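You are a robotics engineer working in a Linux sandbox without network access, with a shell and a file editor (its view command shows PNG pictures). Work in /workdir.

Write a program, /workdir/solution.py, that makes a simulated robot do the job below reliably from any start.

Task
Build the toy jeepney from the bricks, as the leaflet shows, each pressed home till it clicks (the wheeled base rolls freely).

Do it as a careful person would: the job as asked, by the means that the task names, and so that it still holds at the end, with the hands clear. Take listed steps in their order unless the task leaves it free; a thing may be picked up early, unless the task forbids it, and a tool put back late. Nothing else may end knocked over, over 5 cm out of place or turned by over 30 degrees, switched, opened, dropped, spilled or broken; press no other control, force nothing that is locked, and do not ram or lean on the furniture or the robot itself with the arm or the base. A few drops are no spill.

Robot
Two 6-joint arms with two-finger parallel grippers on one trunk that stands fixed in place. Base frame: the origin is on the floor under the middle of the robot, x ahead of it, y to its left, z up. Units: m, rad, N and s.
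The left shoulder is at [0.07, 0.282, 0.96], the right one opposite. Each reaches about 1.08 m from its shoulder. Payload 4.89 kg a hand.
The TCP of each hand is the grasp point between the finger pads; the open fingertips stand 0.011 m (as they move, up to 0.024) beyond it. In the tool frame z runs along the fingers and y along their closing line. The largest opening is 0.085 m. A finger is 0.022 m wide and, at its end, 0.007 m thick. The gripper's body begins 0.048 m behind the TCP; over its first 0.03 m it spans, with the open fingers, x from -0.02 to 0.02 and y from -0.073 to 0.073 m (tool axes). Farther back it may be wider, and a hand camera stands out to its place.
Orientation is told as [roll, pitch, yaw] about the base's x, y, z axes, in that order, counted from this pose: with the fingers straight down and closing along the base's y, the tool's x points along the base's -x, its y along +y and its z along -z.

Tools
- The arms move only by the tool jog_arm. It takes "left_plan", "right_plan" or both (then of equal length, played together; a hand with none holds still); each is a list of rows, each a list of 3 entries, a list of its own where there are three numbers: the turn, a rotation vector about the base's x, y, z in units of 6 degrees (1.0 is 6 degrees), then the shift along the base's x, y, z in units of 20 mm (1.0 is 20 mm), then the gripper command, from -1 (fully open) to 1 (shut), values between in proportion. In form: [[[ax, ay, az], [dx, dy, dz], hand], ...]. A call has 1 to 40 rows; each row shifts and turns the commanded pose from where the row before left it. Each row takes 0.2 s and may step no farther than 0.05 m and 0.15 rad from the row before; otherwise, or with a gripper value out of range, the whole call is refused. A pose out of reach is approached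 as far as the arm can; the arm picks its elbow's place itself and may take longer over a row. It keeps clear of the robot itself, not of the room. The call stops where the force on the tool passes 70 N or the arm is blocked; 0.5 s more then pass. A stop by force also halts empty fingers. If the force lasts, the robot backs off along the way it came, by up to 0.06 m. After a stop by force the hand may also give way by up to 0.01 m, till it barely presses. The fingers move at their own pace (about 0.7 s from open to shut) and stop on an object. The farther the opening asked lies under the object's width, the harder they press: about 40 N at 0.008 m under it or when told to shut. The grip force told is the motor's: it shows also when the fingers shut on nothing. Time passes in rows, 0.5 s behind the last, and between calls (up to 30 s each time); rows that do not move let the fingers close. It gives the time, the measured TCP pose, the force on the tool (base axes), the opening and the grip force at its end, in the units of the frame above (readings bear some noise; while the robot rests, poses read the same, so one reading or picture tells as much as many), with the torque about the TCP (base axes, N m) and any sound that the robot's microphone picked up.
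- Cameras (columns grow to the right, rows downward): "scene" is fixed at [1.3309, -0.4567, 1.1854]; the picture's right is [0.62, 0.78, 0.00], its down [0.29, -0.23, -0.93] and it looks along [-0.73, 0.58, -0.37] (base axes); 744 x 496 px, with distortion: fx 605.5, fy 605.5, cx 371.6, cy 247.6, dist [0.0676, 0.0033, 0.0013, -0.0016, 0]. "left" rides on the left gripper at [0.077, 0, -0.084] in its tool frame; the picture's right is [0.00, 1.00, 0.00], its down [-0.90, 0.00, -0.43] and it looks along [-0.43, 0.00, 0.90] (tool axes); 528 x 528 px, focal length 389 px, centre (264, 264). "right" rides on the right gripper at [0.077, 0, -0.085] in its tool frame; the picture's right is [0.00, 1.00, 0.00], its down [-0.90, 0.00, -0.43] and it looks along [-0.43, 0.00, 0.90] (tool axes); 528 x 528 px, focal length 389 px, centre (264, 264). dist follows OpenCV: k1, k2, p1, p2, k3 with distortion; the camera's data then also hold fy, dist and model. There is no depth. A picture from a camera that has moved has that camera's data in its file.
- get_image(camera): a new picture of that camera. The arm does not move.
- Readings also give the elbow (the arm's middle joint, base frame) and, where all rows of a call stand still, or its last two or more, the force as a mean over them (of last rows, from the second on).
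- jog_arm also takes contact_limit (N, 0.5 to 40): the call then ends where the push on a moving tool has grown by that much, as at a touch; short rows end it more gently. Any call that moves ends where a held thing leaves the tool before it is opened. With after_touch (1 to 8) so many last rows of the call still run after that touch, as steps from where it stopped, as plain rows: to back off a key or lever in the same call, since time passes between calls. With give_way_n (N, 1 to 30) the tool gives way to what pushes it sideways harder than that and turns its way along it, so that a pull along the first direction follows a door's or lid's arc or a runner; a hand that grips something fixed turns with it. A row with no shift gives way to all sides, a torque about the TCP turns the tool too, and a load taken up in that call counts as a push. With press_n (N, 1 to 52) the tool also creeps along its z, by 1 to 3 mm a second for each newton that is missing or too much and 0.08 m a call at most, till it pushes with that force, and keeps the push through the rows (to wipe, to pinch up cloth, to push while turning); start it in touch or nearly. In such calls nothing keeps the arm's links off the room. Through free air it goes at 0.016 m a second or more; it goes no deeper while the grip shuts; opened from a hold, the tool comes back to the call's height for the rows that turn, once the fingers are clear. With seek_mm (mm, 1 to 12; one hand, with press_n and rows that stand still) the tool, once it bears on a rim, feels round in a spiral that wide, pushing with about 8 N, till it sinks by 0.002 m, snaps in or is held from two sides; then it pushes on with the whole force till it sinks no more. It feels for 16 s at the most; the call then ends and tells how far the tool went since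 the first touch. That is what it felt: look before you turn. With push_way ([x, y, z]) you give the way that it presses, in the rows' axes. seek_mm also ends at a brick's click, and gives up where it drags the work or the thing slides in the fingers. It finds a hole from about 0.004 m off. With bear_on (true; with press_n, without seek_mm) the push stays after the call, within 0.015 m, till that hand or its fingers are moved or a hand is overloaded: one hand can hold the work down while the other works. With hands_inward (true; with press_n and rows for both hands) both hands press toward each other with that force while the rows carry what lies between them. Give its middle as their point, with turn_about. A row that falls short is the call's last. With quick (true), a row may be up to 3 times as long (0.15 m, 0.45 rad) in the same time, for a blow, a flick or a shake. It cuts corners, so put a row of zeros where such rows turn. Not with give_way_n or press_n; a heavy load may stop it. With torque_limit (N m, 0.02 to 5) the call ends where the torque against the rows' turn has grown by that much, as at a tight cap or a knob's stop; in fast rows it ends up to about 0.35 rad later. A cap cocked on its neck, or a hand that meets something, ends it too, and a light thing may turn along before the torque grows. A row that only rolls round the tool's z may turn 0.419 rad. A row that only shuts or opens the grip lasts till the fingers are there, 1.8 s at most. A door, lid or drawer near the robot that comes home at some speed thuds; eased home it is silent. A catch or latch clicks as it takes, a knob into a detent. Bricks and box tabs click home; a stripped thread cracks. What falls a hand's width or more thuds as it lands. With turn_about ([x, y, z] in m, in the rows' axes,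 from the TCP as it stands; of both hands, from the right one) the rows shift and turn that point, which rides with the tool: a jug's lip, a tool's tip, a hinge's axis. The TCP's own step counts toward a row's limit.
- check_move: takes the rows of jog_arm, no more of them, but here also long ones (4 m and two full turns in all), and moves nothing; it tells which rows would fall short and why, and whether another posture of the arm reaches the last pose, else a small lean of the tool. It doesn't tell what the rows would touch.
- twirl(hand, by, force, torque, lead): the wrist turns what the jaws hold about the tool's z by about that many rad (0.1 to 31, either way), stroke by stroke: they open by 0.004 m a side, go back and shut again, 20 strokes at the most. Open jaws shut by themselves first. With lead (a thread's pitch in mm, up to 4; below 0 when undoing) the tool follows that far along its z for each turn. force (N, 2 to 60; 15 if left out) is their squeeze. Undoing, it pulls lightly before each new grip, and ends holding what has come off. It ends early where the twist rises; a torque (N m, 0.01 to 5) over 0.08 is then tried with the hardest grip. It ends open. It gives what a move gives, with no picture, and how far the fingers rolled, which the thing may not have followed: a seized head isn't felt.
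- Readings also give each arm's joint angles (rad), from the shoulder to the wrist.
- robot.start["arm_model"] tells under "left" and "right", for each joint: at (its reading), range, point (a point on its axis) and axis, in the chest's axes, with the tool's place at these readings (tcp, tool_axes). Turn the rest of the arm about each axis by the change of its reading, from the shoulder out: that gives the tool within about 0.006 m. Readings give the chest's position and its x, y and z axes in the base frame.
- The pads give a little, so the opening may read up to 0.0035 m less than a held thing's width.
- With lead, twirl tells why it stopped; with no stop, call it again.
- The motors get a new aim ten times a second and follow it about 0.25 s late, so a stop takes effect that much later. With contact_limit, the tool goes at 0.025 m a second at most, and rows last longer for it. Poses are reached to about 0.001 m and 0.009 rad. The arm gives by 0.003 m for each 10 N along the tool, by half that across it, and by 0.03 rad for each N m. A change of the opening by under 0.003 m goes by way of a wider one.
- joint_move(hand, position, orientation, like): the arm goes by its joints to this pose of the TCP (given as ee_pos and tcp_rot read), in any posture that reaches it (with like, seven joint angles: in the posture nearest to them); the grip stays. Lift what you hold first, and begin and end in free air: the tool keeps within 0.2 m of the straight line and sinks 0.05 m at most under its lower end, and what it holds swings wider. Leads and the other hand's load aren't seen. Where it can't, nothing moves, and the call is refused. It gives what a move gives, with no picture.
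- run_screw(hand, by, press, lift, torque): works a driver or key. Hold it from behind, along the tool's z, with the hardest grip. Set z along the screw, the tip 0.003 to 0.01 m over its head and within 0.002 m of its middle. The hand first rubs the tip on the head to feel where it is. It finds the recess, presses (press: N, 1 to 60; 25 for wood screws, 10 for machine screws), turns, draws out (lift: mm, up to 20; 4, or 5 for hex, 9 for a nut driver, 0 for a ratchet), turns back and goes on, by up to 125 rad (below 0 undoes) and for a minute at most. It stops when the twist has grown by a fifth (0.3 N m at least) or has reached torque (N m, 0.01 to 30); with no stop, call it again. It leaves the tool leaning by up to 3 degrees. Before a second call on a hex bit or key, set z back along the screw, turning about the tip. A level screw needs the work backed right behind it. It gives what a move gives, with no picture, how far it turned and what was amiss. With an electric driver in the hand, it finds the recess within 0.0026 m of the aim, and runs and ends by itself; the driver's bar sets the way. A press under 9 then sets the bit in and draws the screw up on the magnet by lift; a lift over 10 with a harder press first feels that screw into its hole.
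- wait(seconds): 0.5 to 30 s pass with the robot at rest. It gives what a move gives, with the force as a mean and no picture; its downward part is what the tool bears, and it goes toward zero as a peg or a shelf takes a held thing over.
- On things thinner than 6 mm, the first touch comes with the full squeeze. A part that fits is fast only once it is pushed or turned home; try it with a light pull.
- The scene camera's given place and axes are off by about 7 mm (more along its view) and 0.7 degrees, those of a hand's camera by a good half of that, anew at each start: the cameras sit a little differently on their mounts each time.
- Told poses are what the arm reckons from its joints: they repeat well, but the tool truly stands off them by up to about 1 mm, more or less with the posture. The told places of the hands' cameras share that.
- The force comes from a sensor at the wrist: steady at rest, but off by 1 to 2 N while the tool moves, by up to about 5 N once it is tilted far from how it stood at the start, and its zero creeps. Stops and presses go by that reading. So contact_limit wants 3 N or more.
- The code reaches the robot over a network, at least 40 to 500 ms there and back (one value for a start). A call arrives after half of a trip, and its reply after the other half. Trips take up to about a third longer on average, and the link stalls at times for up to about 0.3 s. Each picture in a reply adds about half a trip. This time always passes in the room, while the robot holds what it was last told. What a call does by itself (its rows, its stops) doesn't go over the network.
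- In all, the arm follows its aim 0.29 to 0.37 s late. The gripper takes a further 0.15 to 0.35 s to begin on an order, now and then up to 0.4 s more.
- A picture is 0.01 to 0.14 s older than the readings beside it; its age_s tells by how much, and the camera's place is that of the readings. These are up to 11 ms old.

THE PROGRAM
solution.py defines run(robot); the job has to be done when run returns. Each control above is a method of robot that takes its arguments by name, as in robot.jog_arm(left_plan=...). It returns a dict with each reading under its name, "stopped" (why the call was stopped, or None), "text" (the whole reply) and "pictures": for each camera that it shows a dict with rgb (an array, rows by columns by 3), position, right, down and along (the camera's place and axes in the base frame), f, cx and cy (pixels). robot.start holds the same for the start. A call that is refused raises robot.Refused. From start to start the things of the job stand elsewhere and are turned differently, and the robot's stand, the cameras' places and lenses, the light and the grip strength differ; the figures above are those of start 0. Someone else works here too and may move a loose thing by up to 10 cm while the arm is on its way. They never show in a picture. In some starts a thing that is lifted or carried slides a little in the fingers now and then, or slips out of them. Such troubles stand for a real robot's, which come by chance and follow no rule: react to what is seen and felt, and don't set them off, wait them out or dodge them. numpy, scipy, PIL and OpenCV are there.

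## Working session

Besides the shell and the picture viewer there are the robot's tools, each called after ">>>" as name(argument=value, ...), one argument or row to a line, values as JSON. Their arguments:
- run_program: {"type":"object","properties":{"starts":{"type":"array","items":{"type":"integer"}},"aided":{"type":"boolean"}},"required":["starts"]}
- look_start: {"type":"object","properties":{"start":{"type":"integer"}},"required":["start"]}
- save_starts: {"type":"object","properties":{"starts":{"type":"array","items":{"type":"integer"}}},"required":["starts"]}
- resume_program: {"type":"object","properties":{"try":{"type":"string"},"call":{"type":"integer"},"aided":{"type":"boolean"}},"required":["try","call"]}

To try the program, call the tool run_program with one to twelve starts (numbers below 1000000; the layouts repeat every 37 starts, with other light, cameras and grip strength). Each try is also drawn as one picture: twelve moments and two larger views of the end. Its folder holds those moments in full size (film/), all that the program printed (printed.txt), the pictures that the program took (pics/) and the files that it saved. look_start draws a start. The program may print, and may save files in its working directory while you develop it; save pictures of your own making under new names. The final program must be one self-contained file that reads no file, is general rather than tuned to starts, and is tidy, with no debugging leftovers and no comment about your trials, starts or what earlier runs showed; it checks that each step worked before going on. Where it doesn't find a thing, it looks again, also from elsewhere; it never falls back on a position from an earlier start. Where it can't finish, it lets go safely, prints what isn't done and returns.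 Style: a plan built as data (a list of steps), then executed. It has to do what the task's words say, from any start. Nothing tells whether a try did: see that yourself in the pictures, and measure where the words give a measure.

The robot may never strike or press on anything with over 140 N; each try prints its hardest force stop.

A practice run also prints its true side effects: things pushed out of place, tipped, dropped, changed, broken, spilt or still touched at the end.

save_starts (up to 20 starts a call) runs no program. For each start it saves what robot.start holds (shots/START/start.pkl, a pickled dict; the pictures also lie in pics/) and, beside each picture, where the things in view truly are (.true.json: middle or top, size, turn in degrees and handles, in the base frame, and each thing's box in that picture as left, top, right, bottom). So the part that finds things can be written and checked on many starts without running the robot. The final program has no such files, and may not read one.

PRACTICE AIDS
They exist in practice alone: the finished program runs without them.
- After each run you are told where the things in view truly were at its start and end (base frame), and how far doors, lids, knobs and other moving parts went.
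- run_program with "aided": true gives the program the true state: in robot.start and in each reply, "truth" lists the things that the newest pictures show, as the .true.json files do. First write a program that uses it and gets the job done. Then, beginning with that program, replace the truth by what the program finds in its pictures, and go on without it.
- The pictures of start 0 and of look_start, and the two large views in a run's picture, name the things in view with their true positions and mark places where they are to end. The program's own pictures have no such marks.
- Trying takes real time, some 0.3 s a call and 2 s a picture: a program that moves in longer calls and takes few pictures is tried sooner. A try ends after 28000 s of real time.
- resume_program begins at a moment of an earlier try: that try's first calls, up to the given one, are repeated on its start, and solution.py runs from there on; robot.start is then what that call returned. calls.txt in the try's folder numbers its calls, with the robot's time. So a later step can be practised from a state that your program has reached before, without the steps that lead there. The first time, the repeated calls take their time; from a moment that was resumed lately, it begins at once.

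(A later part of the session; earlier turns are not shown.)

```bash
cd /workdir; wc -l src/*; ls runs | tail -20
```

```text
  118 src/00_head.py
  194 src/10_shapes.py
   33 src/18_colour.py
   92 src/20_view.py
  162 src/25_fit.py
   68 src/30_room.py
   98 src/40_arm.py
   93 src/45_hand.py
  116 src/50_space.py
  195 src/55_find.py
   83 src/60_plan.py
  239 src/65_grasp.py
  171 src/70_scout.py
  309 src/80_build.py
   16 src/90_run.py
 1987 total
012_start0
013_start0
013_start2
013_start4
013_start5
014_start0
014_start2
014_start4
015_start0
015_start2
015_start4
015_start7
016_start0
016_start2
017_start0
017_start11
017_start19
017_start28
017_start5
017_start6
```

```bash
cd /workdir; cat src/80_build.py
```

```text
# ---------------------------------------------------------------- building

# How far a body may be off what is believed of it, and the shifts and turns at which it is looked for again.
RESTING = (0.002, 0.002, 0.0003, 0.003, 0.003, 0.03), [(0.003, 0, 0, 0, 0, 0), (0, 0.003, 0, 0, 0, 0)]
ROLLING = (0.004, 0.004, 0.0005, 0.005, 0.005, 0.05), [(0.004, 0, 0, 0, 0, 0), (0, 0.003, 0, 0, 0, 0)]
PERCHED = (0.002, 0.002, 0.002, 0.05, 0.05, 0.05), [(0, 0, 0.003, 0, 0, 0), (0.003, 0, 0, 0, 0, 0)]
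HELD = ((0.002, 0.0007, 0.002, 0.012, 0.05, 0.012),
        [(0.004, 0, 0, 0, 0, 0), (0, 0, 0.004, 0, 0, 0), (0, 0, 0, 0, 0.2, 0), (0, 0, 0, 0, 0.45, 0)])
# Where a part is tried, one after the other, if it comes down on top of the studs and not round them.
FEELING_ROUND = 0.0006 * np.array([(0, 0), (0, 0), (1, 0), (-1, 0), (0, 1), (0, -1), (0, 0)])
HOVER = 0.0062
TOUCH_N = 4
MOVES_PER_PART = 14


class Builder(Scout):
    """Carries out the moves, and checks each of them."""

    def __init__(self, robot):
        super().__init__(robot)
        self.done = []
        self.move = None

    def follow_up(self, body, view, doubt, frame):
        """Renews the body's pose from the view; returns whether the view shows it there."""
        hiders = self.room.bodies + [hand.held for hand in self.hands if hand.held]
        before = body.pose
        support = track(body, view, Belief(before, doubt[0], frame), hiders, doubt[1])
        log("   track", view.number, body.shape.name.split()[-1], "%.2f" % support, mm(inverse(before) @ body.pose), against_truth(body, view) if support < GOOD_SUPPORT else "") #D
        if support < FAIR_SUPPORT:
            body.pose = before
        return support >= FAIR_SUPPORT

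    def gauge(self, hand):
        """Measures how the held part sits in the fingers; returns the view."""
        body, view = hand.held, hand.picture()
        body.pose = view.tool @ hand.hold
        if not self.follow_up(body, view, HELD, view.tool):
            raise Trouble(f"the {body.shape.name} is not seen in the fingers")
        hand.hold = inverse(view.tool) @ body.pose
        return view

    def pick(self, move):
        """Grips the move's body and lifts it."""
        hand, body = move.hand, move.body
        body.pose = move.start
        up = way_up(body.pose @ move.tool)
        self.travel(hand, shifted(body.pose @ move.tool, 0.045 * up), move.opening)
        if not self.follow_up(body, hand.picture(), RESTING, body.pose if tumble_rank(body.pose) == 0 else np.eye(4)):
            raise Trouble(f"the {body.shape.name} is no longer where it was")
        move.start, T = body.pose, body.pose @ move.tool
        hand.line(shifted(T, 0.038 * up))
        if move.width == BY_STUDS.width:
            # The studs are so low that the fingertips have to rest on the plate.
            hand.line(shifted(T, 0.012 * up), 0.01, opening=move.width + 0.004)
            hand.line_up(shifted(T, 0.008 * up), np.zeros(3))
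            hand.line(shifted(hand.aim, -0.013 * up), 0.001, contact_limit=TOUCH_N)
        else:
            hand.line(T, 0.005, contact_limit=TOUCH_N + 1)
        log("  down", mm(inverse(T) @ hand.pose)) #D
        if (hand.pose - T)[:3, 3] @ up > 0.002:
            raise Trouble("the fingers met something on the way down")
        hand.rest(opening=0)
        log("  width %.1f of %.1f" % (hand.width * 1000, move.width * 1000), hand.read("finger_force")) #D
        if not -0.004 < hand.width - move.width < 0.002:
            raise Trouble(f"the fingers did not close on the {body.shape.name}")
        self.room.bodies.remove(body)
        hand.held, hand.hold, hand.held_width = body, inverse(move.tool), hand.width
        hand.rise(max(CARRY_Z - apply(body.pose, body.shape.corners)[:, 2].min(), 0.02))
        self.gauge(hand)

    def let_go(self, hand, spare):
        """Opens the fingers a little and draws them off the part, which is then a body of the room again."""
        body, hand.held = hand.held, None
        body.pose = hand.pose @ hand.hold
        self.room.bodies.append(body)
        hand.rest(opening=hand.held_width + spare)
        hand.line(shifted(hand.aim, 0.045 * way_up(hand.aim)), 0.015)

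    def lower(self, hand, T):
        """Brings the held part down from above T till it touches, and lets go."""
        if not hand.line(shifted(T, -0.012 * Z_AXIS), 0.004, contact_limit=TOUCH_N):
            hand.rise(-0.02, 0.004, contact_limit=TOUCH_N)
        log("  set down", mm(inverse(T) @ hand.pose)) #D
        self.let_go(hand, 0.008)

    def set_down(self, hand, goal):
        self.travel(hand, shifted(goal @ inverse(hand.hold), (CARRY_Z - MAT_Z) * Z_AXIS))
        with contextlib.suppress(Trouble):
            self.gauge(hand)
        hand.line(shifted(goal @ inverse(hand.hold), 0.04 * Z_AXIS))
        self.lower(hand, goal @ inverse(hand.hold))

    def offset(self, body, step):
        """How far the body is off its slot: sideways at most, and in height at its middle."""
        feet = corners_of((*-body.shape.size[:2] / 2, 0), (*body.shape.size[:2] / 2, 0)) * (body.shape is not ROUND)
        turns = [flat(0, 0, 0, 2 * np.pi * k / body.shape.turns) for k in range(body.shape.turns)]
        gaps = min((apply(inverse(self.car.pose @ step.slot) @ body.pose @ turn, feet) - feet for turn in turns),
                   key=np.linalg.norm)
        log("  offset", mm(inverse(self.car.pose @ step.slot) @ body.pose), "side %.1f high %.1f" % (1000 * np.abs(gaps[:, :2]).max(), 1000 * gaps[:, 2].mean())) #D
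        return np.abs(gaps[:, :2]).max(), gaps[:, 2].mean()

    def sight(self, hand, step):
        """Measures the held part and the car in one picture, and makes sure that the hold still serves."""
        view = self.gauge(hand)
        if not self.follow_up(self.car, view, ROLLING, self.car.pose):
            raise Trouble("the car is no longer where it was")
        T = self.car.pose @ step.slot @ inverse(hand.hold)
        fingers = apply(T, finger_points(hand.width))
        if T[2, 2] > -0.93 or not self.room.arm_fits(hand, T) or self.room.body_gap(fingers) < -0.0025:
            raise Trouble(f"the {step.shape.name} sits badly in the fingers")

    def set_on(self, hand, step):
        """Sets the held part on its studs, and presses it as hard as it can be without sliding in the fingers."""
        def over(height, aside):
            return self.car.pose @ flat(*aside, height) @ step.slot @ inverse(hand.hold)

        def sunk_to(limit):
            self.sight(hand, step)
            sideways, height = self.offset(hand.held, step)
            return sideways < 0.001 and height < limit

        high, away = self.car.shape.size[2] + STUD_H + 0.016 - step.slot[2, 3], np.array(step.away)
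        self.travel(hand, over(high, 0.003 * away))
        self.sight(hand, step)
        hand.line(over(high - 0.006, 0.003 * away))
        hand.line(over(HOVER + 0.001, 0.002 * away), 0.005, contact_limit=TOUCH_N)
        for aside in FEELING_ROUND:
            self.sight(hand, step)
            hand.line_up(over(HOVER, aside + 0.0001 * away), hand.hold[:3, 3])
            hand.rise(-HOVER - 0.001, 0.001, contact_limit=TOUCH_N)
            if not self.clicks and sunk_to(0.0034 if step.shape is ROUND else 0.0045):
                self.press(hand, np.clip(0.6 * hand.read("finger_force"), 9, step.force))
                if not self.clicks and sunk_to(0.0036):
                    return
            if self.clicks:
                return
            hand.rise(0.004)
        raise Trouble(f"the {step.shape.name} does not go onto its studs")

    def press(self, hand, force):
        """Presses straight down, harder and harder, till a click, up to this force, or till something gives way."""
        height = hand.pose[2, 3]
        for level in [*np.arange(9, force - 3, 9), force]:
            hand.rest(5, press_n=float(level), push_way=[0, 0, -1], bear_on=True)
            log("  press %.0f" % level, hand.force, len(self.clicks), "sunk %.1f" % (1000 * (height - hand.pose[2, 3]))) #D
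            if height - hand.pose[2, 3] > 0.007:
                return
            if self.clicks:
                break
        hand.rest(2, press_n=float(level), push_way=[0, 0, -1])
        log("  eased", hand.read("ft_force"), len(self.clicks)) #D

    def press_with_tips(self, hand, step, tool):
        """Presses on the top of a part that sits on its studs, with the fingers shut."""
        T = self.car.pose @ step.slot @ tool
        T[2, 3] += step.shape.size[2] + STUD_H + tip_length(0) - tool[2, 3]
        self.travel(hand, shifted(T, 0.02 * Z_AXIS))
        hand.rest(opening=0)
        hand.line(shifted(T, -0.002 * Z_AXIS), 0.003, contact_limit=TOUCH_N)
        self.press(hand, step.force)
        hand.rise(0.03)
        hand.rest(opening=0.06)

    def press_home(self, hand, body, step, tool):
        """Looks at a part that stands on its studs, and presses till it has clicked and is flush."""
        for presses in range(4):
            view = hand.picture()
            if not (self.follow_up(self.car, view, ROLLING, self.car.pose)
                    and self.follow_up(body, view, PERCHED, body.pose)):
                break
            sideways, height = self.offset(body, step)
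            if sideways < 0.002 and height < 0.0013 and (self.clicks or presses == 3):
                self.room.bodies.remove(body)
                self.done.append(step)
                self.clicks.clear()
                self.car.shape = car_shape(self.done)
                return
            if sideways > 0.0015 or height > 0.0039 or presses == 3:
                break
            self.clicks.clear()
            self.press_with_tips(hand, step, tool)
            body.pose = self.car.pose @ step.slot
        raise Trouble(f"the {step.shape.name} did not go home")

    def missing(self):
        """The shapes that are still needed and not known to lie anywhere."""
        needed = collections.Counter(step.shape for step in PLAN[len(self.done):])
        return list((needed - collections.Counter(body.shape for body in self.room.bodies)).elements())

    def obtain(self, step, shunned):
        """A loose part for the step that has just been seen from close by."""
        shape, seen = step.shape, []
        for _ in range(8):
            bodies = [body for body in self.room.bodies if body.shape.colour == shape.colour and body not in seen
                      and (body.shape is shape or body.score < SURE_SCORE + 0.1 or shape.colour == "green")]
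            guess = min(bodies, default=None, key=lambda body: (
                body.shape is not shape, any(np.linalg.norm(body.middle - point) < 0.01 for point in shunned),
                np.linalg.norm(body.middle - apply(self.car.pose, step.slot[:3, 3]))))
            body = guess and self.inspect(guess)
            if body and body.shape is shape:
                return body
            seen.append(body)
            if not guess or (not body and shape in self.missing()):
                return self.seek(shape, guess and guess.middle, self.missing())
        raise Trouble(f"no {shape.name} can be made out")

    def choose(self, body, step):
        """The next move for this step, after a fresh look at whatever else it moves; or None."""
        for fresh in (False, True):
            planner, steps = Planner(self.room, self.hands, self.car), PLAN[len(self.done):]
            move = (not planner.site_suits(self.car.pose, steps) and planner.for_car(steps)
                    or step.shape is WINDOW and planner.for_later() or planner.for_part(body, step))
            if fresh or not move or move.body is body:
                return move
            if move.body is self.car:
                self.find_car()
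            else:
                self.inspect(move.body)

    def advance(self, step, shunned):
        """Makes one move toward having the step done."""
        if self.car not in self.room.bodies:
            self.find_car()
        body = self.obtain(step, shunned)
        sideways, height = self.offset(body, step)
        mounts = Planner(self.room, self.hands, self.car).mounts(step, self.car.pose)
        if mounts and sideways < 0.0015 and height < 0.003:
            hand, tool, _, _ = min(mounts, key=lambda mount: mount[3])
            self.travel(hand, shifted(self.car.pose @ step.slot @ tool, 0.045 * Z_AXIS), 0.06)
            return self.press_home(hand, body, step, tool)
        move = self.choose(body, step)
        if not move:
            shunned.append(body.middle)
            raise Trouble(f"no hand can take the {step.shape.name} to its place")
        log("move", move.body.shape.name, move.hand.side, "direct" if move.goal is None else mm(move.goal), "tool tilt %.0f" % np.degrees(np.pi - tilt_of(move.start @ move.tool))) #D
        self.move, hand = move, move.hand
        self.pick(move)
        if move.goal is None:
            self.clicks.clear()
            self.set_on(hand, step)
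            self.let_go(hand, 0.005)
            self.press_home(hand, move.body, step, move.tool)
        else:
            self.set_down(hand, move.goal)
            if move.body is self.car:
                self.find_car()

    def free_hand(self):
        """After trouble in a move: puts back what the hand still holds, and lifts the hand clear."""
        hand = self.move.hand
        if hand.held and hand.width > hand.held_width - 0.004:
            with contextlib.suppress(Trouble):
                hand.rise(0.02)
                self.set_down(hand, self.move.start)
        if hand.held and hand.width > hand.held_width - 0.004:
            with contextlib.suppress(Trouble):
                self.lower(hand, shifted(hand.aim, (MAT_Z - (hand.aim @ hand.hold)[2, 3]) * Z_AXIS))
        hand.held, where = None, hand.pose[:3, 3]
        hand.rest(opening=max(hand.opening, hand.width + 0.005))
        hand.line(shifted(hand.aim, max(CARRY_Z + 0.03 - where[2], 0.03) * way_up(hand.aim)), 0.015)
        return where

    def recover(self):
        """Frees the hand, and looks for the car and for a part that was lost."""
        body, where = self.move.body, self.free_hand()
        self.move = None
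        self.find_car()
        if body not in self.room.bodies and body.shape is not self.car.shape:
            self.seek(body.shape, where, self.missing())

    def add(self, step):
        """Brings the step's part onto the car, by way of the mat where one grip won't do."""
        shunned, trouble = [], Trouble(f"the {step.shape.name} does not get to its place")
        for _ in range(MOVES_PER_PART):
            try:
                if self.move:
                    self.recover()
                self.advance(step, shunned)
                self.move = None
            except Trouble as error:
                trouble = error
                log("TROUBLE", error) #D
            if step in self.done:
                return
            if len(shunned) > 3:
                break
        raise trouble

    def doubtful_steps(self):
        """Looks the finished car over from all round; returns the steps whose parts are not seen in place."""
        views = self.views_of(self.car.middle, 0.2, 4)
        fit({self.car: Belief(self.car.pose, ROLLING[0], self.car.pose)}, views, FINE[1:], self.room.bodies)
        members = self.car.members
        log("final", [round(float(edge_support(m, views, members).mean()), 2) for m in members]) #D
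        return [step for step, member in zip(self.done, members[1:])
                if edge_support(member, views, members).mean() < FAIR_SUPPORT]

    def retire(self):
        """Leaves both hands empty and clear of the work."""
        if self.move:
            self.free_hand()
        for hand in self.hands if self.room else ():
            try:
                self.park(hand)
            except Trouble:
                hand.rise(0.1, contact_limit=TOUCH_N)
```

```bash
cd /workdir; cat src/00_head.py src/10_shapes.py src/45_hand.py src/60_plan.py
```

```text
"""Builds the toy jeepney from the loose bricks, in the order of the leaflet.

The hand cameras find every part by fitting a model of its edges to the
pictures.  Each part is gripped, measured again in the hand, set on its studs
and pressed until it clicks.  All lengths are in metres, all poses are 4x4
matrices in the robot's base frame.
"""
import collections
import contextlib
import functools
import itertools
from dataclasses import dataclass, field

import cv2
import numpy as np
from scipy import ndimage
from scipy.spatial import ConvexHull
from scipy.spatial.transform import Rotation

TABLE_Z = 0.720
MAT_SIZE = np.array([0.62, 0.32, 0.009])
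MAT_Z = TABLE_Z + MAT_SIZE[2]
PITCH = 0.016
BRICK_H = 0.0192
PLATE_H = 0.0064
STUD_H = 0.004
DECK_H = 0.032
X_AXIS, Y_AXIS, Z_AXIS = np.eye(3)


class Trouble(Exception):
    """A step did not work out as it was planned."""


# ---------------------------------------------------------------- geometry

def unit(v):
    return v / np.maximum(np.linalg.norm(v, axis=-1, keepdims=True), 1e-12)


def pose(position=(0, 0, 0), rotvec=(0, 0, 0)):
    T = np.eye(4)
    T[:3, :3] = Rotation.from_rotvec(rotvec).as_matrix()
    T[:3, 3] = position
    return T


def flat(x, y, z=0.0, yaw=0.0):
    return pose((x, y, z), (0, 0, yaw))


def inverse(T):
    out = np.eye(4)
    out[:3, :3] = T[:3, :3].T
    out[:3, 3] = -T[:3, :3].T @ T[:3, 3]
    return out


def apply(T, points):
    return np.asarray(points) @ T[:3, :3].T + T[:3, 3]


def shifted(T, shift):
    out = T.copy()
    out[:3, 3] += shift
    return out


def turned(T, rotvec):
    """T turned about its own origin, by a rotation given in the outer frame."""
    out = T.copy()
    out[:3, :3] = Rotation.from_rotvec(rotvec).as_matrix() @ T[:3, :3]
    return out


def rotvec_of(R):
    return Rotation.from_matrix(R[:3, :3]).as_rotvec()


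def turn_between(a, b):
    """The shortest rotation vector that takes direction a to direction b."""
    axis = np.cross(a, b)
    return unit(axis) * np.arctan2(np.linalg.norm(axis), np.dot(a, b))


def separation(a, b):
    """The distance and the angle between two poses."""
    return np.linalg.norm(a[:3, 3] - b[:3, 3]), np.linalg.norm(rotvec_of(a @ inverse(b)))


def wrap(angle):
    return (angle + np.pi) % (2 * np.pi) - np.pi


def yaw_of(T):
    return np.arctan2(T[1, 0], T[0, 0])


def tilt_of(T):
    return np.arccos(np.clip(T[2, 2], -1, 1))


def lean_of(T):
    """The rotation vector that makes the steepest of T's axes upright."""
    up = T[:3, np.abs(T[2, :3]).argmax()]
    return turn_between(up * np.sign(up[2]), Z_AXIS)


def levelled(T):
    return turned(T, lean_of(T))


def box_distance(points, T, half):
    """Signed distance of points from the box with middle T and these half sizes."""
    q = np.abs((points - T[:3, 3]) @ T[:3, :3]) - half
    return np.linalg.norm(np.maximum(q, 0), axis=-1) + np.minimum(q.max(axis=-1), 0)


# ---------------------------------------------------------------- shapes of the parts

STUD_R, STUD_HOLE_R = 0.0046, 0.00285
PLAY = 0.0005


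def corners_of(low, high):
    return np.array(list(itertools.product(*zip(low, high))), float)


def hull_of(points):
    return points[ConvexHull(points).vertices]


def circle(centre, axis, radius, count):
    """Points on a circle and the directions in which it runs there."""
    u = unit(np.cross(axis, X_AXIS if abs(axis[0]) < 0.9 else Y_AXIS))
    v = np.cross(axis, u)
    angle = (np.arange(count)[:, None] + 0.5) * 2 * np.pi / count
    return centre + radius * (np.cos(angle) * u + np.sin(angle) * v), np.cos(angle) * v - np.sin(angle) * u


class Shape:
    """A rigid thing as convex solids and points on its edges; the origin is under its middle."""

    def __init__(self, name="", colour="", size=(0, 0, 0), turns=2):
        self.name, self.colour, self.size, self.turns = name, colour, np.array(size, float), turns
        self.hulls, self.cylinders, self.boxes = [], [], []
        self.members = [(self, np.eye(4))]
        self.planes = np.zeros((0, 10, 4))
        self.points, self.tangents, self.fine = np.zeros((0, 3)), np.zeros((0, 3)), np.zeros(0, bool)

    def add_edge(self, points, tangents, fine=False):
        self.points = np.vstack([self.points, points])
        self.tangents = np.vstack([self.tangents, np.broadcast_to(tangents, points.shape)])
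        self.fine = np.append(self.fine, np.broadcast_to(fine, len(points)))

    def add_line(self, a, b, fine=False):
        a, b = np.array(a), np.array(b)
        count = max(2, int(np.linalg.norm(b - a) / 0.002))
        self.add_edge(a + (np.arange(count)[:, None] + 0.5) / count * (b - a), unit(b - a), fine)

    def add_loop(self, corners, fine=False):
        for a, b in zip(corners, np.roll(corners, -1, axis=0)):
            self.add_line(a, b, fine)

    def add_solid(self, corners, hiding_corners=None):
        faces = np.unique(ConvexHull(corners if hiding_corners is None else hiding_corners).equations.round(7), axis=0)
        self.planes = np.vstack([self.planes, faces[np.arange(10) % len(faces)][None]])
        self.hulls.append(corners)

    def add_prism(self, profile, half_width):
        """A convex outline of (x, z) corners, drawn out along y."""
        ends = [np.array([(x, y, z) for x, z in profile]) for y in (-half_width, half_width)]
        for end in ends:
            self.add_loop(end)
        for a, b in zip(*ends):
            self.add_line(a, b)
        self.add_solid(np.vstack(ends))

    def add_box(self, half_x, half_y, bottom, top):
        self.add_prism([(-half_x, bottom), (half_x, bottom), (half_x, top), (-half_x, top)], half_y)

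    def add_cylinder(self, a, b, radius, fine=False):
        a, b = np.array(a), np.array(b)
        axis = unit(b - a)
        for end in (a, b):
            self.add_edge(*circle(end, axis, radius, max(12, int(radius / 0.0003))), fine)
        self.add_solid(*(np.vstack([circle(end, axis, radius, n)[0] for end in (a, b)]) for n in (20, 8)))
        if not fine:
            self.cylinders.append((a, b, radius))

    def add_studs(self, columns, rows, z, shift=0.0):
        for i, j in itertools.product(range(columns), range(rows)):
            foot = np.array([(i - (columns - 1) / 2) * PITCH + shift, (j - (rows - 1) / 2) * PITCH, z])
            self.add_cylinder(foot, foot + STUD_H * Z_AXIS, STUD_R, fine=True)
            self.add_edge(*circle(foot + STUD_H * Z_AXIS, Z_AXIS, STUD_HOLE_R, 10), fine=True)
        if columns * rows > 4:
            self.hulls[-columns * rows:] = [hull_of(np.vstack(self.hulls[-columns * rows:]))]
        half = np.array([columns - 1, rows - 1]) * PITCH / 2 + STUD_R
        self.add_bulk((shift - half[0], -half[1], z), (shift + half[0], half[1], z + STUD_H))

    def add_bulk(self, low, high):
        """A box that the hands have to keep clear of."""
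        self.boxes.append((pose(np.add(low, high) / 2), np.subtract(high, low) / 2))

    def add_shape(self, other, T):
        self.add_edge(apply(T, other.points), other.tangents @ T[:3, :3].T, other.fine)
        self.hulls += [apply(T, corners) for corners in other.hulls]
        self.planes = np.vstack([self.planes, other.planes @ inverse(T)])
        self.cylinders += [(apply(T, a), apply(T, b), radius) for a, b, radius in other.cylinders]
        self.boxes += [(T @ middle, half) for middle, half in other.boxes]

    def edges_from(self, eye):
        """All edge points, with the sides of the cylinders as they are seen from eye."""
        points, tangents, fine = [self.points], [self.tangents], [self.fine]
        for a, b, radius in self.cylinders:
            axis = unit(b - a)
            toward = eye - a - axis * ((eye - a) @ axis)
            lean = min(radius / max(np.linalg.norm(toward), 1e-6), 1)
            for side in (1, -1):
                out = lean * unit(toward) + side * np.sqrt(1 - lean ** 2) * np.cross(axis, unit(toward))
                points.append(a + radius * out + np.linspace(0.1, 0.9, 9)[:, None] * (b - a))
                tangents.append(np.tile(axis, (9, 1)))
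                fine.append(np.zeros(9, bool))
        return np.vstack(points), np.vstack(tangents), np.concatenate(fine)

    @property
    def middle(self):
        return np.array([0, 0, self.size[2] / 2])

    def corners(self):
        return hull_of(np.vstack(self.hulls))


def blank(name, colour, columns, rows, height, turns):
    shape = Shape(name, colour, (columns * PITCH - PLAY, rows * PITCH - PLAY, height), turns)
    shape.add_bulk((*-shape.size[:2] / 2, 0), (*shape.size[:2] / 2, height))
    return shape


def brick(name, colour, columns, rows, height=BRICK_H):
    shape = blank(name, colour, columns, rows, height, 4 if columns == rows else 2)
    shape.add_box(*shape.size[:2] / 2, 0, height)
    shape.add_studs(columns, rows, height)
    return shape


def round_brick():
    shape = blank("yellow round brick", "yellow", 1, 1, BRICK_H, 12)
    shape.add_cylinder((0, 0, 0), (0, 0, BRICK_H), 0.0076)
    shape.add_studs(1, 1, BRICK_H)
    return shape


def sloped_brick():
    shape = blank("green sloped brick", "green", 2, 2, BRICK_H, 1)
    half = shape.size[0] / 2
    shape.add_prism([(-half, 0), (half, 0), (half, 0.0066), (0, BRICK_H), (-half, BRICK_H)], half)
    shape.add_studs(1, 2, BRICK_H, shift=-PITCH / 2)
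    return shape


def window_frame():
    shape = brick("white window frame", "white", 4, 1, 2 * BRICK_H)
    x, low, high = 0.027, 0.006, 0.032
    for y in (-shape.size[1] / 2, shape.size[1] / 2):
        shape.add_loop([(-x, y, low), (x, y, low), (x, y, high), (-x, y, high)], fine=True)
    return shape


def wheeled_base():
    shape = Shape("wheeled base", "dark", (8 * PITCH - PLAY, 4 * PITCH - PLAY, DECK_H))
    shape.add_box(*shape.size[:2] / 2, 0.0224, DECK_H)
    shape.add_bulk((-0.064, -0.032, 0.006), (0.064, 0.032, DECK_H))
    shape.add_studs(8, 4, DECK_H)
    for x, side in itertools.product((-0.049, 0.049), (-1, 1)):
        shape.add_cylinder((x, side * 0.034, 0.014), (x, side * 0.046, 0.014), 0.014)
        shape.add_bulk((x - 0.014, side * 0.04 - 0.006, 0), (x + 0.014, side * 0.04 + 0.006, 0.028))
    return shape


BASE = wheeled_base()
RED_LONG = brick("red two-by-four brick", "red", 4, 2)
BLUE_LONG = brick("blue two-by-four brick", "blue", 4, 2)
GREEN_SQUARE = brick("green two-by-two brick", "green", 2, 2)
ORANGE_SQUARE = brick("orange two-by-two brick", "orange", 2, 2)
RED_SHORT = brick("red one-by-two brick", "red", 2, 1)
PLATE = brick("yellow two-by-six plate", "yellow", 6, 2, PLATE_H)
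ROUND, SLOPE, WINDOW = round_brick(), sloped_brick(), window_frame()
SHAPES = [RED_LONG, RED_SHORT, BLUE_LONG, GREEN_SQUARE, SLOPE, ORANGE_SQUARE, PLATE, ROUND, BASE, WINDOW]


@dataclass(eq=False)
class Body:
    """A shape at the place where it is believed to be."""
    shape: Shape
    pose: np.ndarray
    score: float = 0.0

    @property
    def middle(self):
        return apply(self.pose, self.shape.middle)

    @property
    def members(self):
        return [Body(shape, self.pose @ T) for shape, T in self.shape.members]

    @property
    def boxes(self):
        return [(self.pose @ middle, half) for middle, half in self.shape.boxes]


class Hand:
    """One arm with its gripper and camera; keeps track of the pose it was last told."""

    def __init__(self, robot, side, clicks):
        self.robot, self.side, self.clicks = robot, side, clicks
        self.arm = Kinematics(robot.start, side)
        self.reading = robot.start
        self.aim = self.pose
        self.opening = MAX_OPENING
        self.told_mount = inverse(self.pose) @ camera_pose(robot.start["pictures"][side])
        self.mount = np.eye(4)
        self.doubt = 0.005
        self.mat_colour = None
        self.held = self.hold = self.held_width = None

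    def read(self, name):
        return np.array(self.reading[f"{self.side}_{name}"], float)

    @property
    def pose(self):
        T = pose(self.read("ee_pos"))
        T[:3, :3] = Rotation.from_euler("xyz", self.read("tcp_rot")).as_matrix()
        return T @ DOWN

    @property
    def width(self):
        return float(self.read("gripper_width"))

    @property
    def force(self):
        has_mean = f"{self.side}_mean force" in self.reading
        return self.read("mean force" if has_mean else "ft_force")

    @property
    def load(self):
        """Points on the held body, in the tool frame."""
        return apply(self.hold, self.held.shape.points[::3]) if self.held else np.zeros((0, 3))

    def listen(self, reply):
        sounds = [line for line in reply.get("text", "").splitlines() if line.startswith("heard")]
        self.clicks.extend(line for line in sounds if "click" in line)
        return reply

    def follow(self, poses, opening=None, **options):
        """Takes the tool through the poses, one a row; returns why it stopped short, or None."""
        if opening is not None:
            self.opening = float(np.clip(opening, 0, MAX_OPENING))
        grip = 1 - 2 * self.opening / MAX_OPENING
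        for first in range(0, len(poses), 40):
            chain = [self.aim] + list(poses[first:first + 40])
            rows = [[(rotvec_of(b @ inverse(a)) / np.radians(6)).tolist(),
                     ((b[:3, 3] - a[:3, 3]) / 0.02).tolist(), grip] for a, b in itertools.pairwise(chain)]
            try:
                self.reading = self.listen(self.robot.jog_arm(**{f"{self.side}_plan": rows}, **options))
            except self.robot.Refused as refusal:
                raise Trouble(f"a move was refused ({refusal})") from refusal
            stopped = self.reading["stopped"]
            self.aim = self.pose if stopped else chain[-1]
            heard(self, options) #D
            if self.held and (self.width < self.held_width - 0.004 or "left the tool" in (stopped or "")):
                raise Trouble(f"the {self.held.shape.name} slipped")
            if stopped:
                return stopped
        shift, turn = separation(self.aim, self.pose)
        if shift > 0.002 or turn > 0.015 or "press_n" in options:
            self.aim = self.pose
        else:
            self.aim = shifted(self.aim, 0.4 * (self.pose - self.aim)[:3, 3])
        return None

    def line(self, T, step=0.04, **options):
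        return self.follow(self.arm.path(self.aim, T, step) + [T], **options)

    def line_up(self, T, point):
        """Brings this point of the tool over where it is at T; the joints stick, so that may take some nudges."""
        self.line(T)
        for tolerance in np.linspace(0.00028, 0.0005, 7):
            gap = (apply(T, point) - apply(self.pose, point)) * [1, 1, 0]
            if np.linalg.norm(gap) < tolerance:
                break
            self.follow([shifted(self.aim, 0.7 * gap)])
        log("  lined up", (1000 * gap).round(2).tolist(), "tol %.2f" % (1000 * tolerance)) #D

    def rise(self, height, step=0.02, **options):
        return self.line(shifted(self.aim, height * Z_AXIS), step, **options)

    def rest(self, rows=1, **options):
        return self.follow([self.aim] * rows, **options)

    def picture(self):
        return View(self, self.listen(self.robot.get_image(camera=self.side))["pictures"][self.side])


# ---------------------------------------------------------------- the leaflet's plan

@dataclass(frozen=True)
class Grip:
    """How a part is held while it is pressed on, in the part's own axes."""
    heading: float
    width: float
    tip_height: float
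    aside: float = 0.0

    def tools(self):
        """The tool's pose on the part, with the camera on the one side and on the other."""
        position = (0, self.aside, self.tip_height + tip_length(self.width))
        return [hand_down(position, self.heading + flip) for flip in (0, np.pi)]


def by_ends(shape, tip_height=0.007, aside=0.0):
    return Grip(np.pi / 2, shape.size[0], tip_height, aside)


def by_sides(shape, tip_height=0.007):
    return Grip(0.0, shape.size[1], tip_height)


BY_STUDS = Grip(0.0, PITCH + 2 * STUD_R, PLATE_H - 0.0004)


@dataclass(frozen=True)
class Step:
    """One part: the studs it covers, its height over the deck, its grips, and the way away from its neighbour."""
    shape: Shape
    columns: tuple
    rows: tuple
    level: float
    grips: tuple
    away: tuple = (0, 0)

    @property
    def slot(self):
        crosswise = np.ptp(self.rows) > np.ptp(self.columns)
        return flat((np.mean(self.columns) - 3.5) * PITCH, (np.mean(self.rows) - 1.5) * PITCH,
                    DECK_H + self.level, crosswise * np.pi / 2)

    @property
    def force(self):
        """The hardest press that the part's studs can need; more could tip the car and shoot it away."""
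        return min(6 + 6 * (np.ptp(self.columns) + 1) * (np.ptp(self.rows) + 1), 45)


# Columns run from the rear (0) to the front (7), rows from the right (0) to the left (3).
ROOF = 3 * BRICK_H + PLATE_H
PLAN = [
    Step(RED_LONG, (0, 3), (0, 1), 0, (by_ends(RED_LONG), by_sides(RED_LONG))),
    Step(RED_LONG, (0, 3), (2, 3), 0, (by_ends(RED_LONG),), away=(0, 1)),
    Step(BLUE_LONG, (4, 5), (0, 3), 0, (by_ends(BLUE_LONG),), away=(1, 0)),
    Step(GREEN_SQUARE, (6, 7), (1, 2), 0, (by_sides(GREEN_SQUARE),), away=(1, 0)),
    Step(ROUND, (7, 7), (0, 0), 0, (by_ends(ROUND, aside=-0.005),), away=(0, -1)),
    Step(ROUND, (7, 7), (3, 3), 0, (by_ends(ROUND, aside=0.005),), away=(0, 1)),
    Step(SLOPE, (6, 7), (1, 2), BRICK_H, (by_sides(SLOPE),)),
    Step(WINDOW, (0, 3), (0, 0), BRICK_H, (by_ends(WINDOW, 0.014),)),
    Step(WINDOW, (0, 3), (3, 3), BRICK_H, (by_ends(WINDOW, 0.014),)),
    Step(WINDOW, (5, 5), (0, 3), BRICK_H, (by_ends(WINDOW, 0.014),), away=(-1, 0)),
    Step(PLATE, (0, 5), (0, 1), 3 * BRICK_H, (BY_STUDS,)),
    Step(PLATE, (0, 5), (2, 3), 3 * BRICK_H, (BY_STUDS,), away=(0, 1)),
    Step(ORANGE_SQUARE, (1, 2), (1, 2), ROOF, (by_sides(ORANGE_SQUARE), by_ends(ORANGE_SQUARE))),
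    Step(RED_SHORT, (5, 5), (1, 2), ROOF, (by_ends(RED_SHORT),)),
]


def car_shape(steps):
    """The base with the parts of these steps on it."""
    members = [(BASE, np.eye(4))] + [(step.shape, step.slot) for step in steps]
    height = max(T[2, 3] + shape.size[2] for shape, T in members)
    car = Shape("jeepney", " ".join(dict.fromkeys(shape.colour for shape, _ in members)), (*BASE.size[:2], height), 1)
    for shape, T in members:
        car.add_shape(shape, T)
    car.members = members
    return car


FINISHED = car_shape(PLAN)
```

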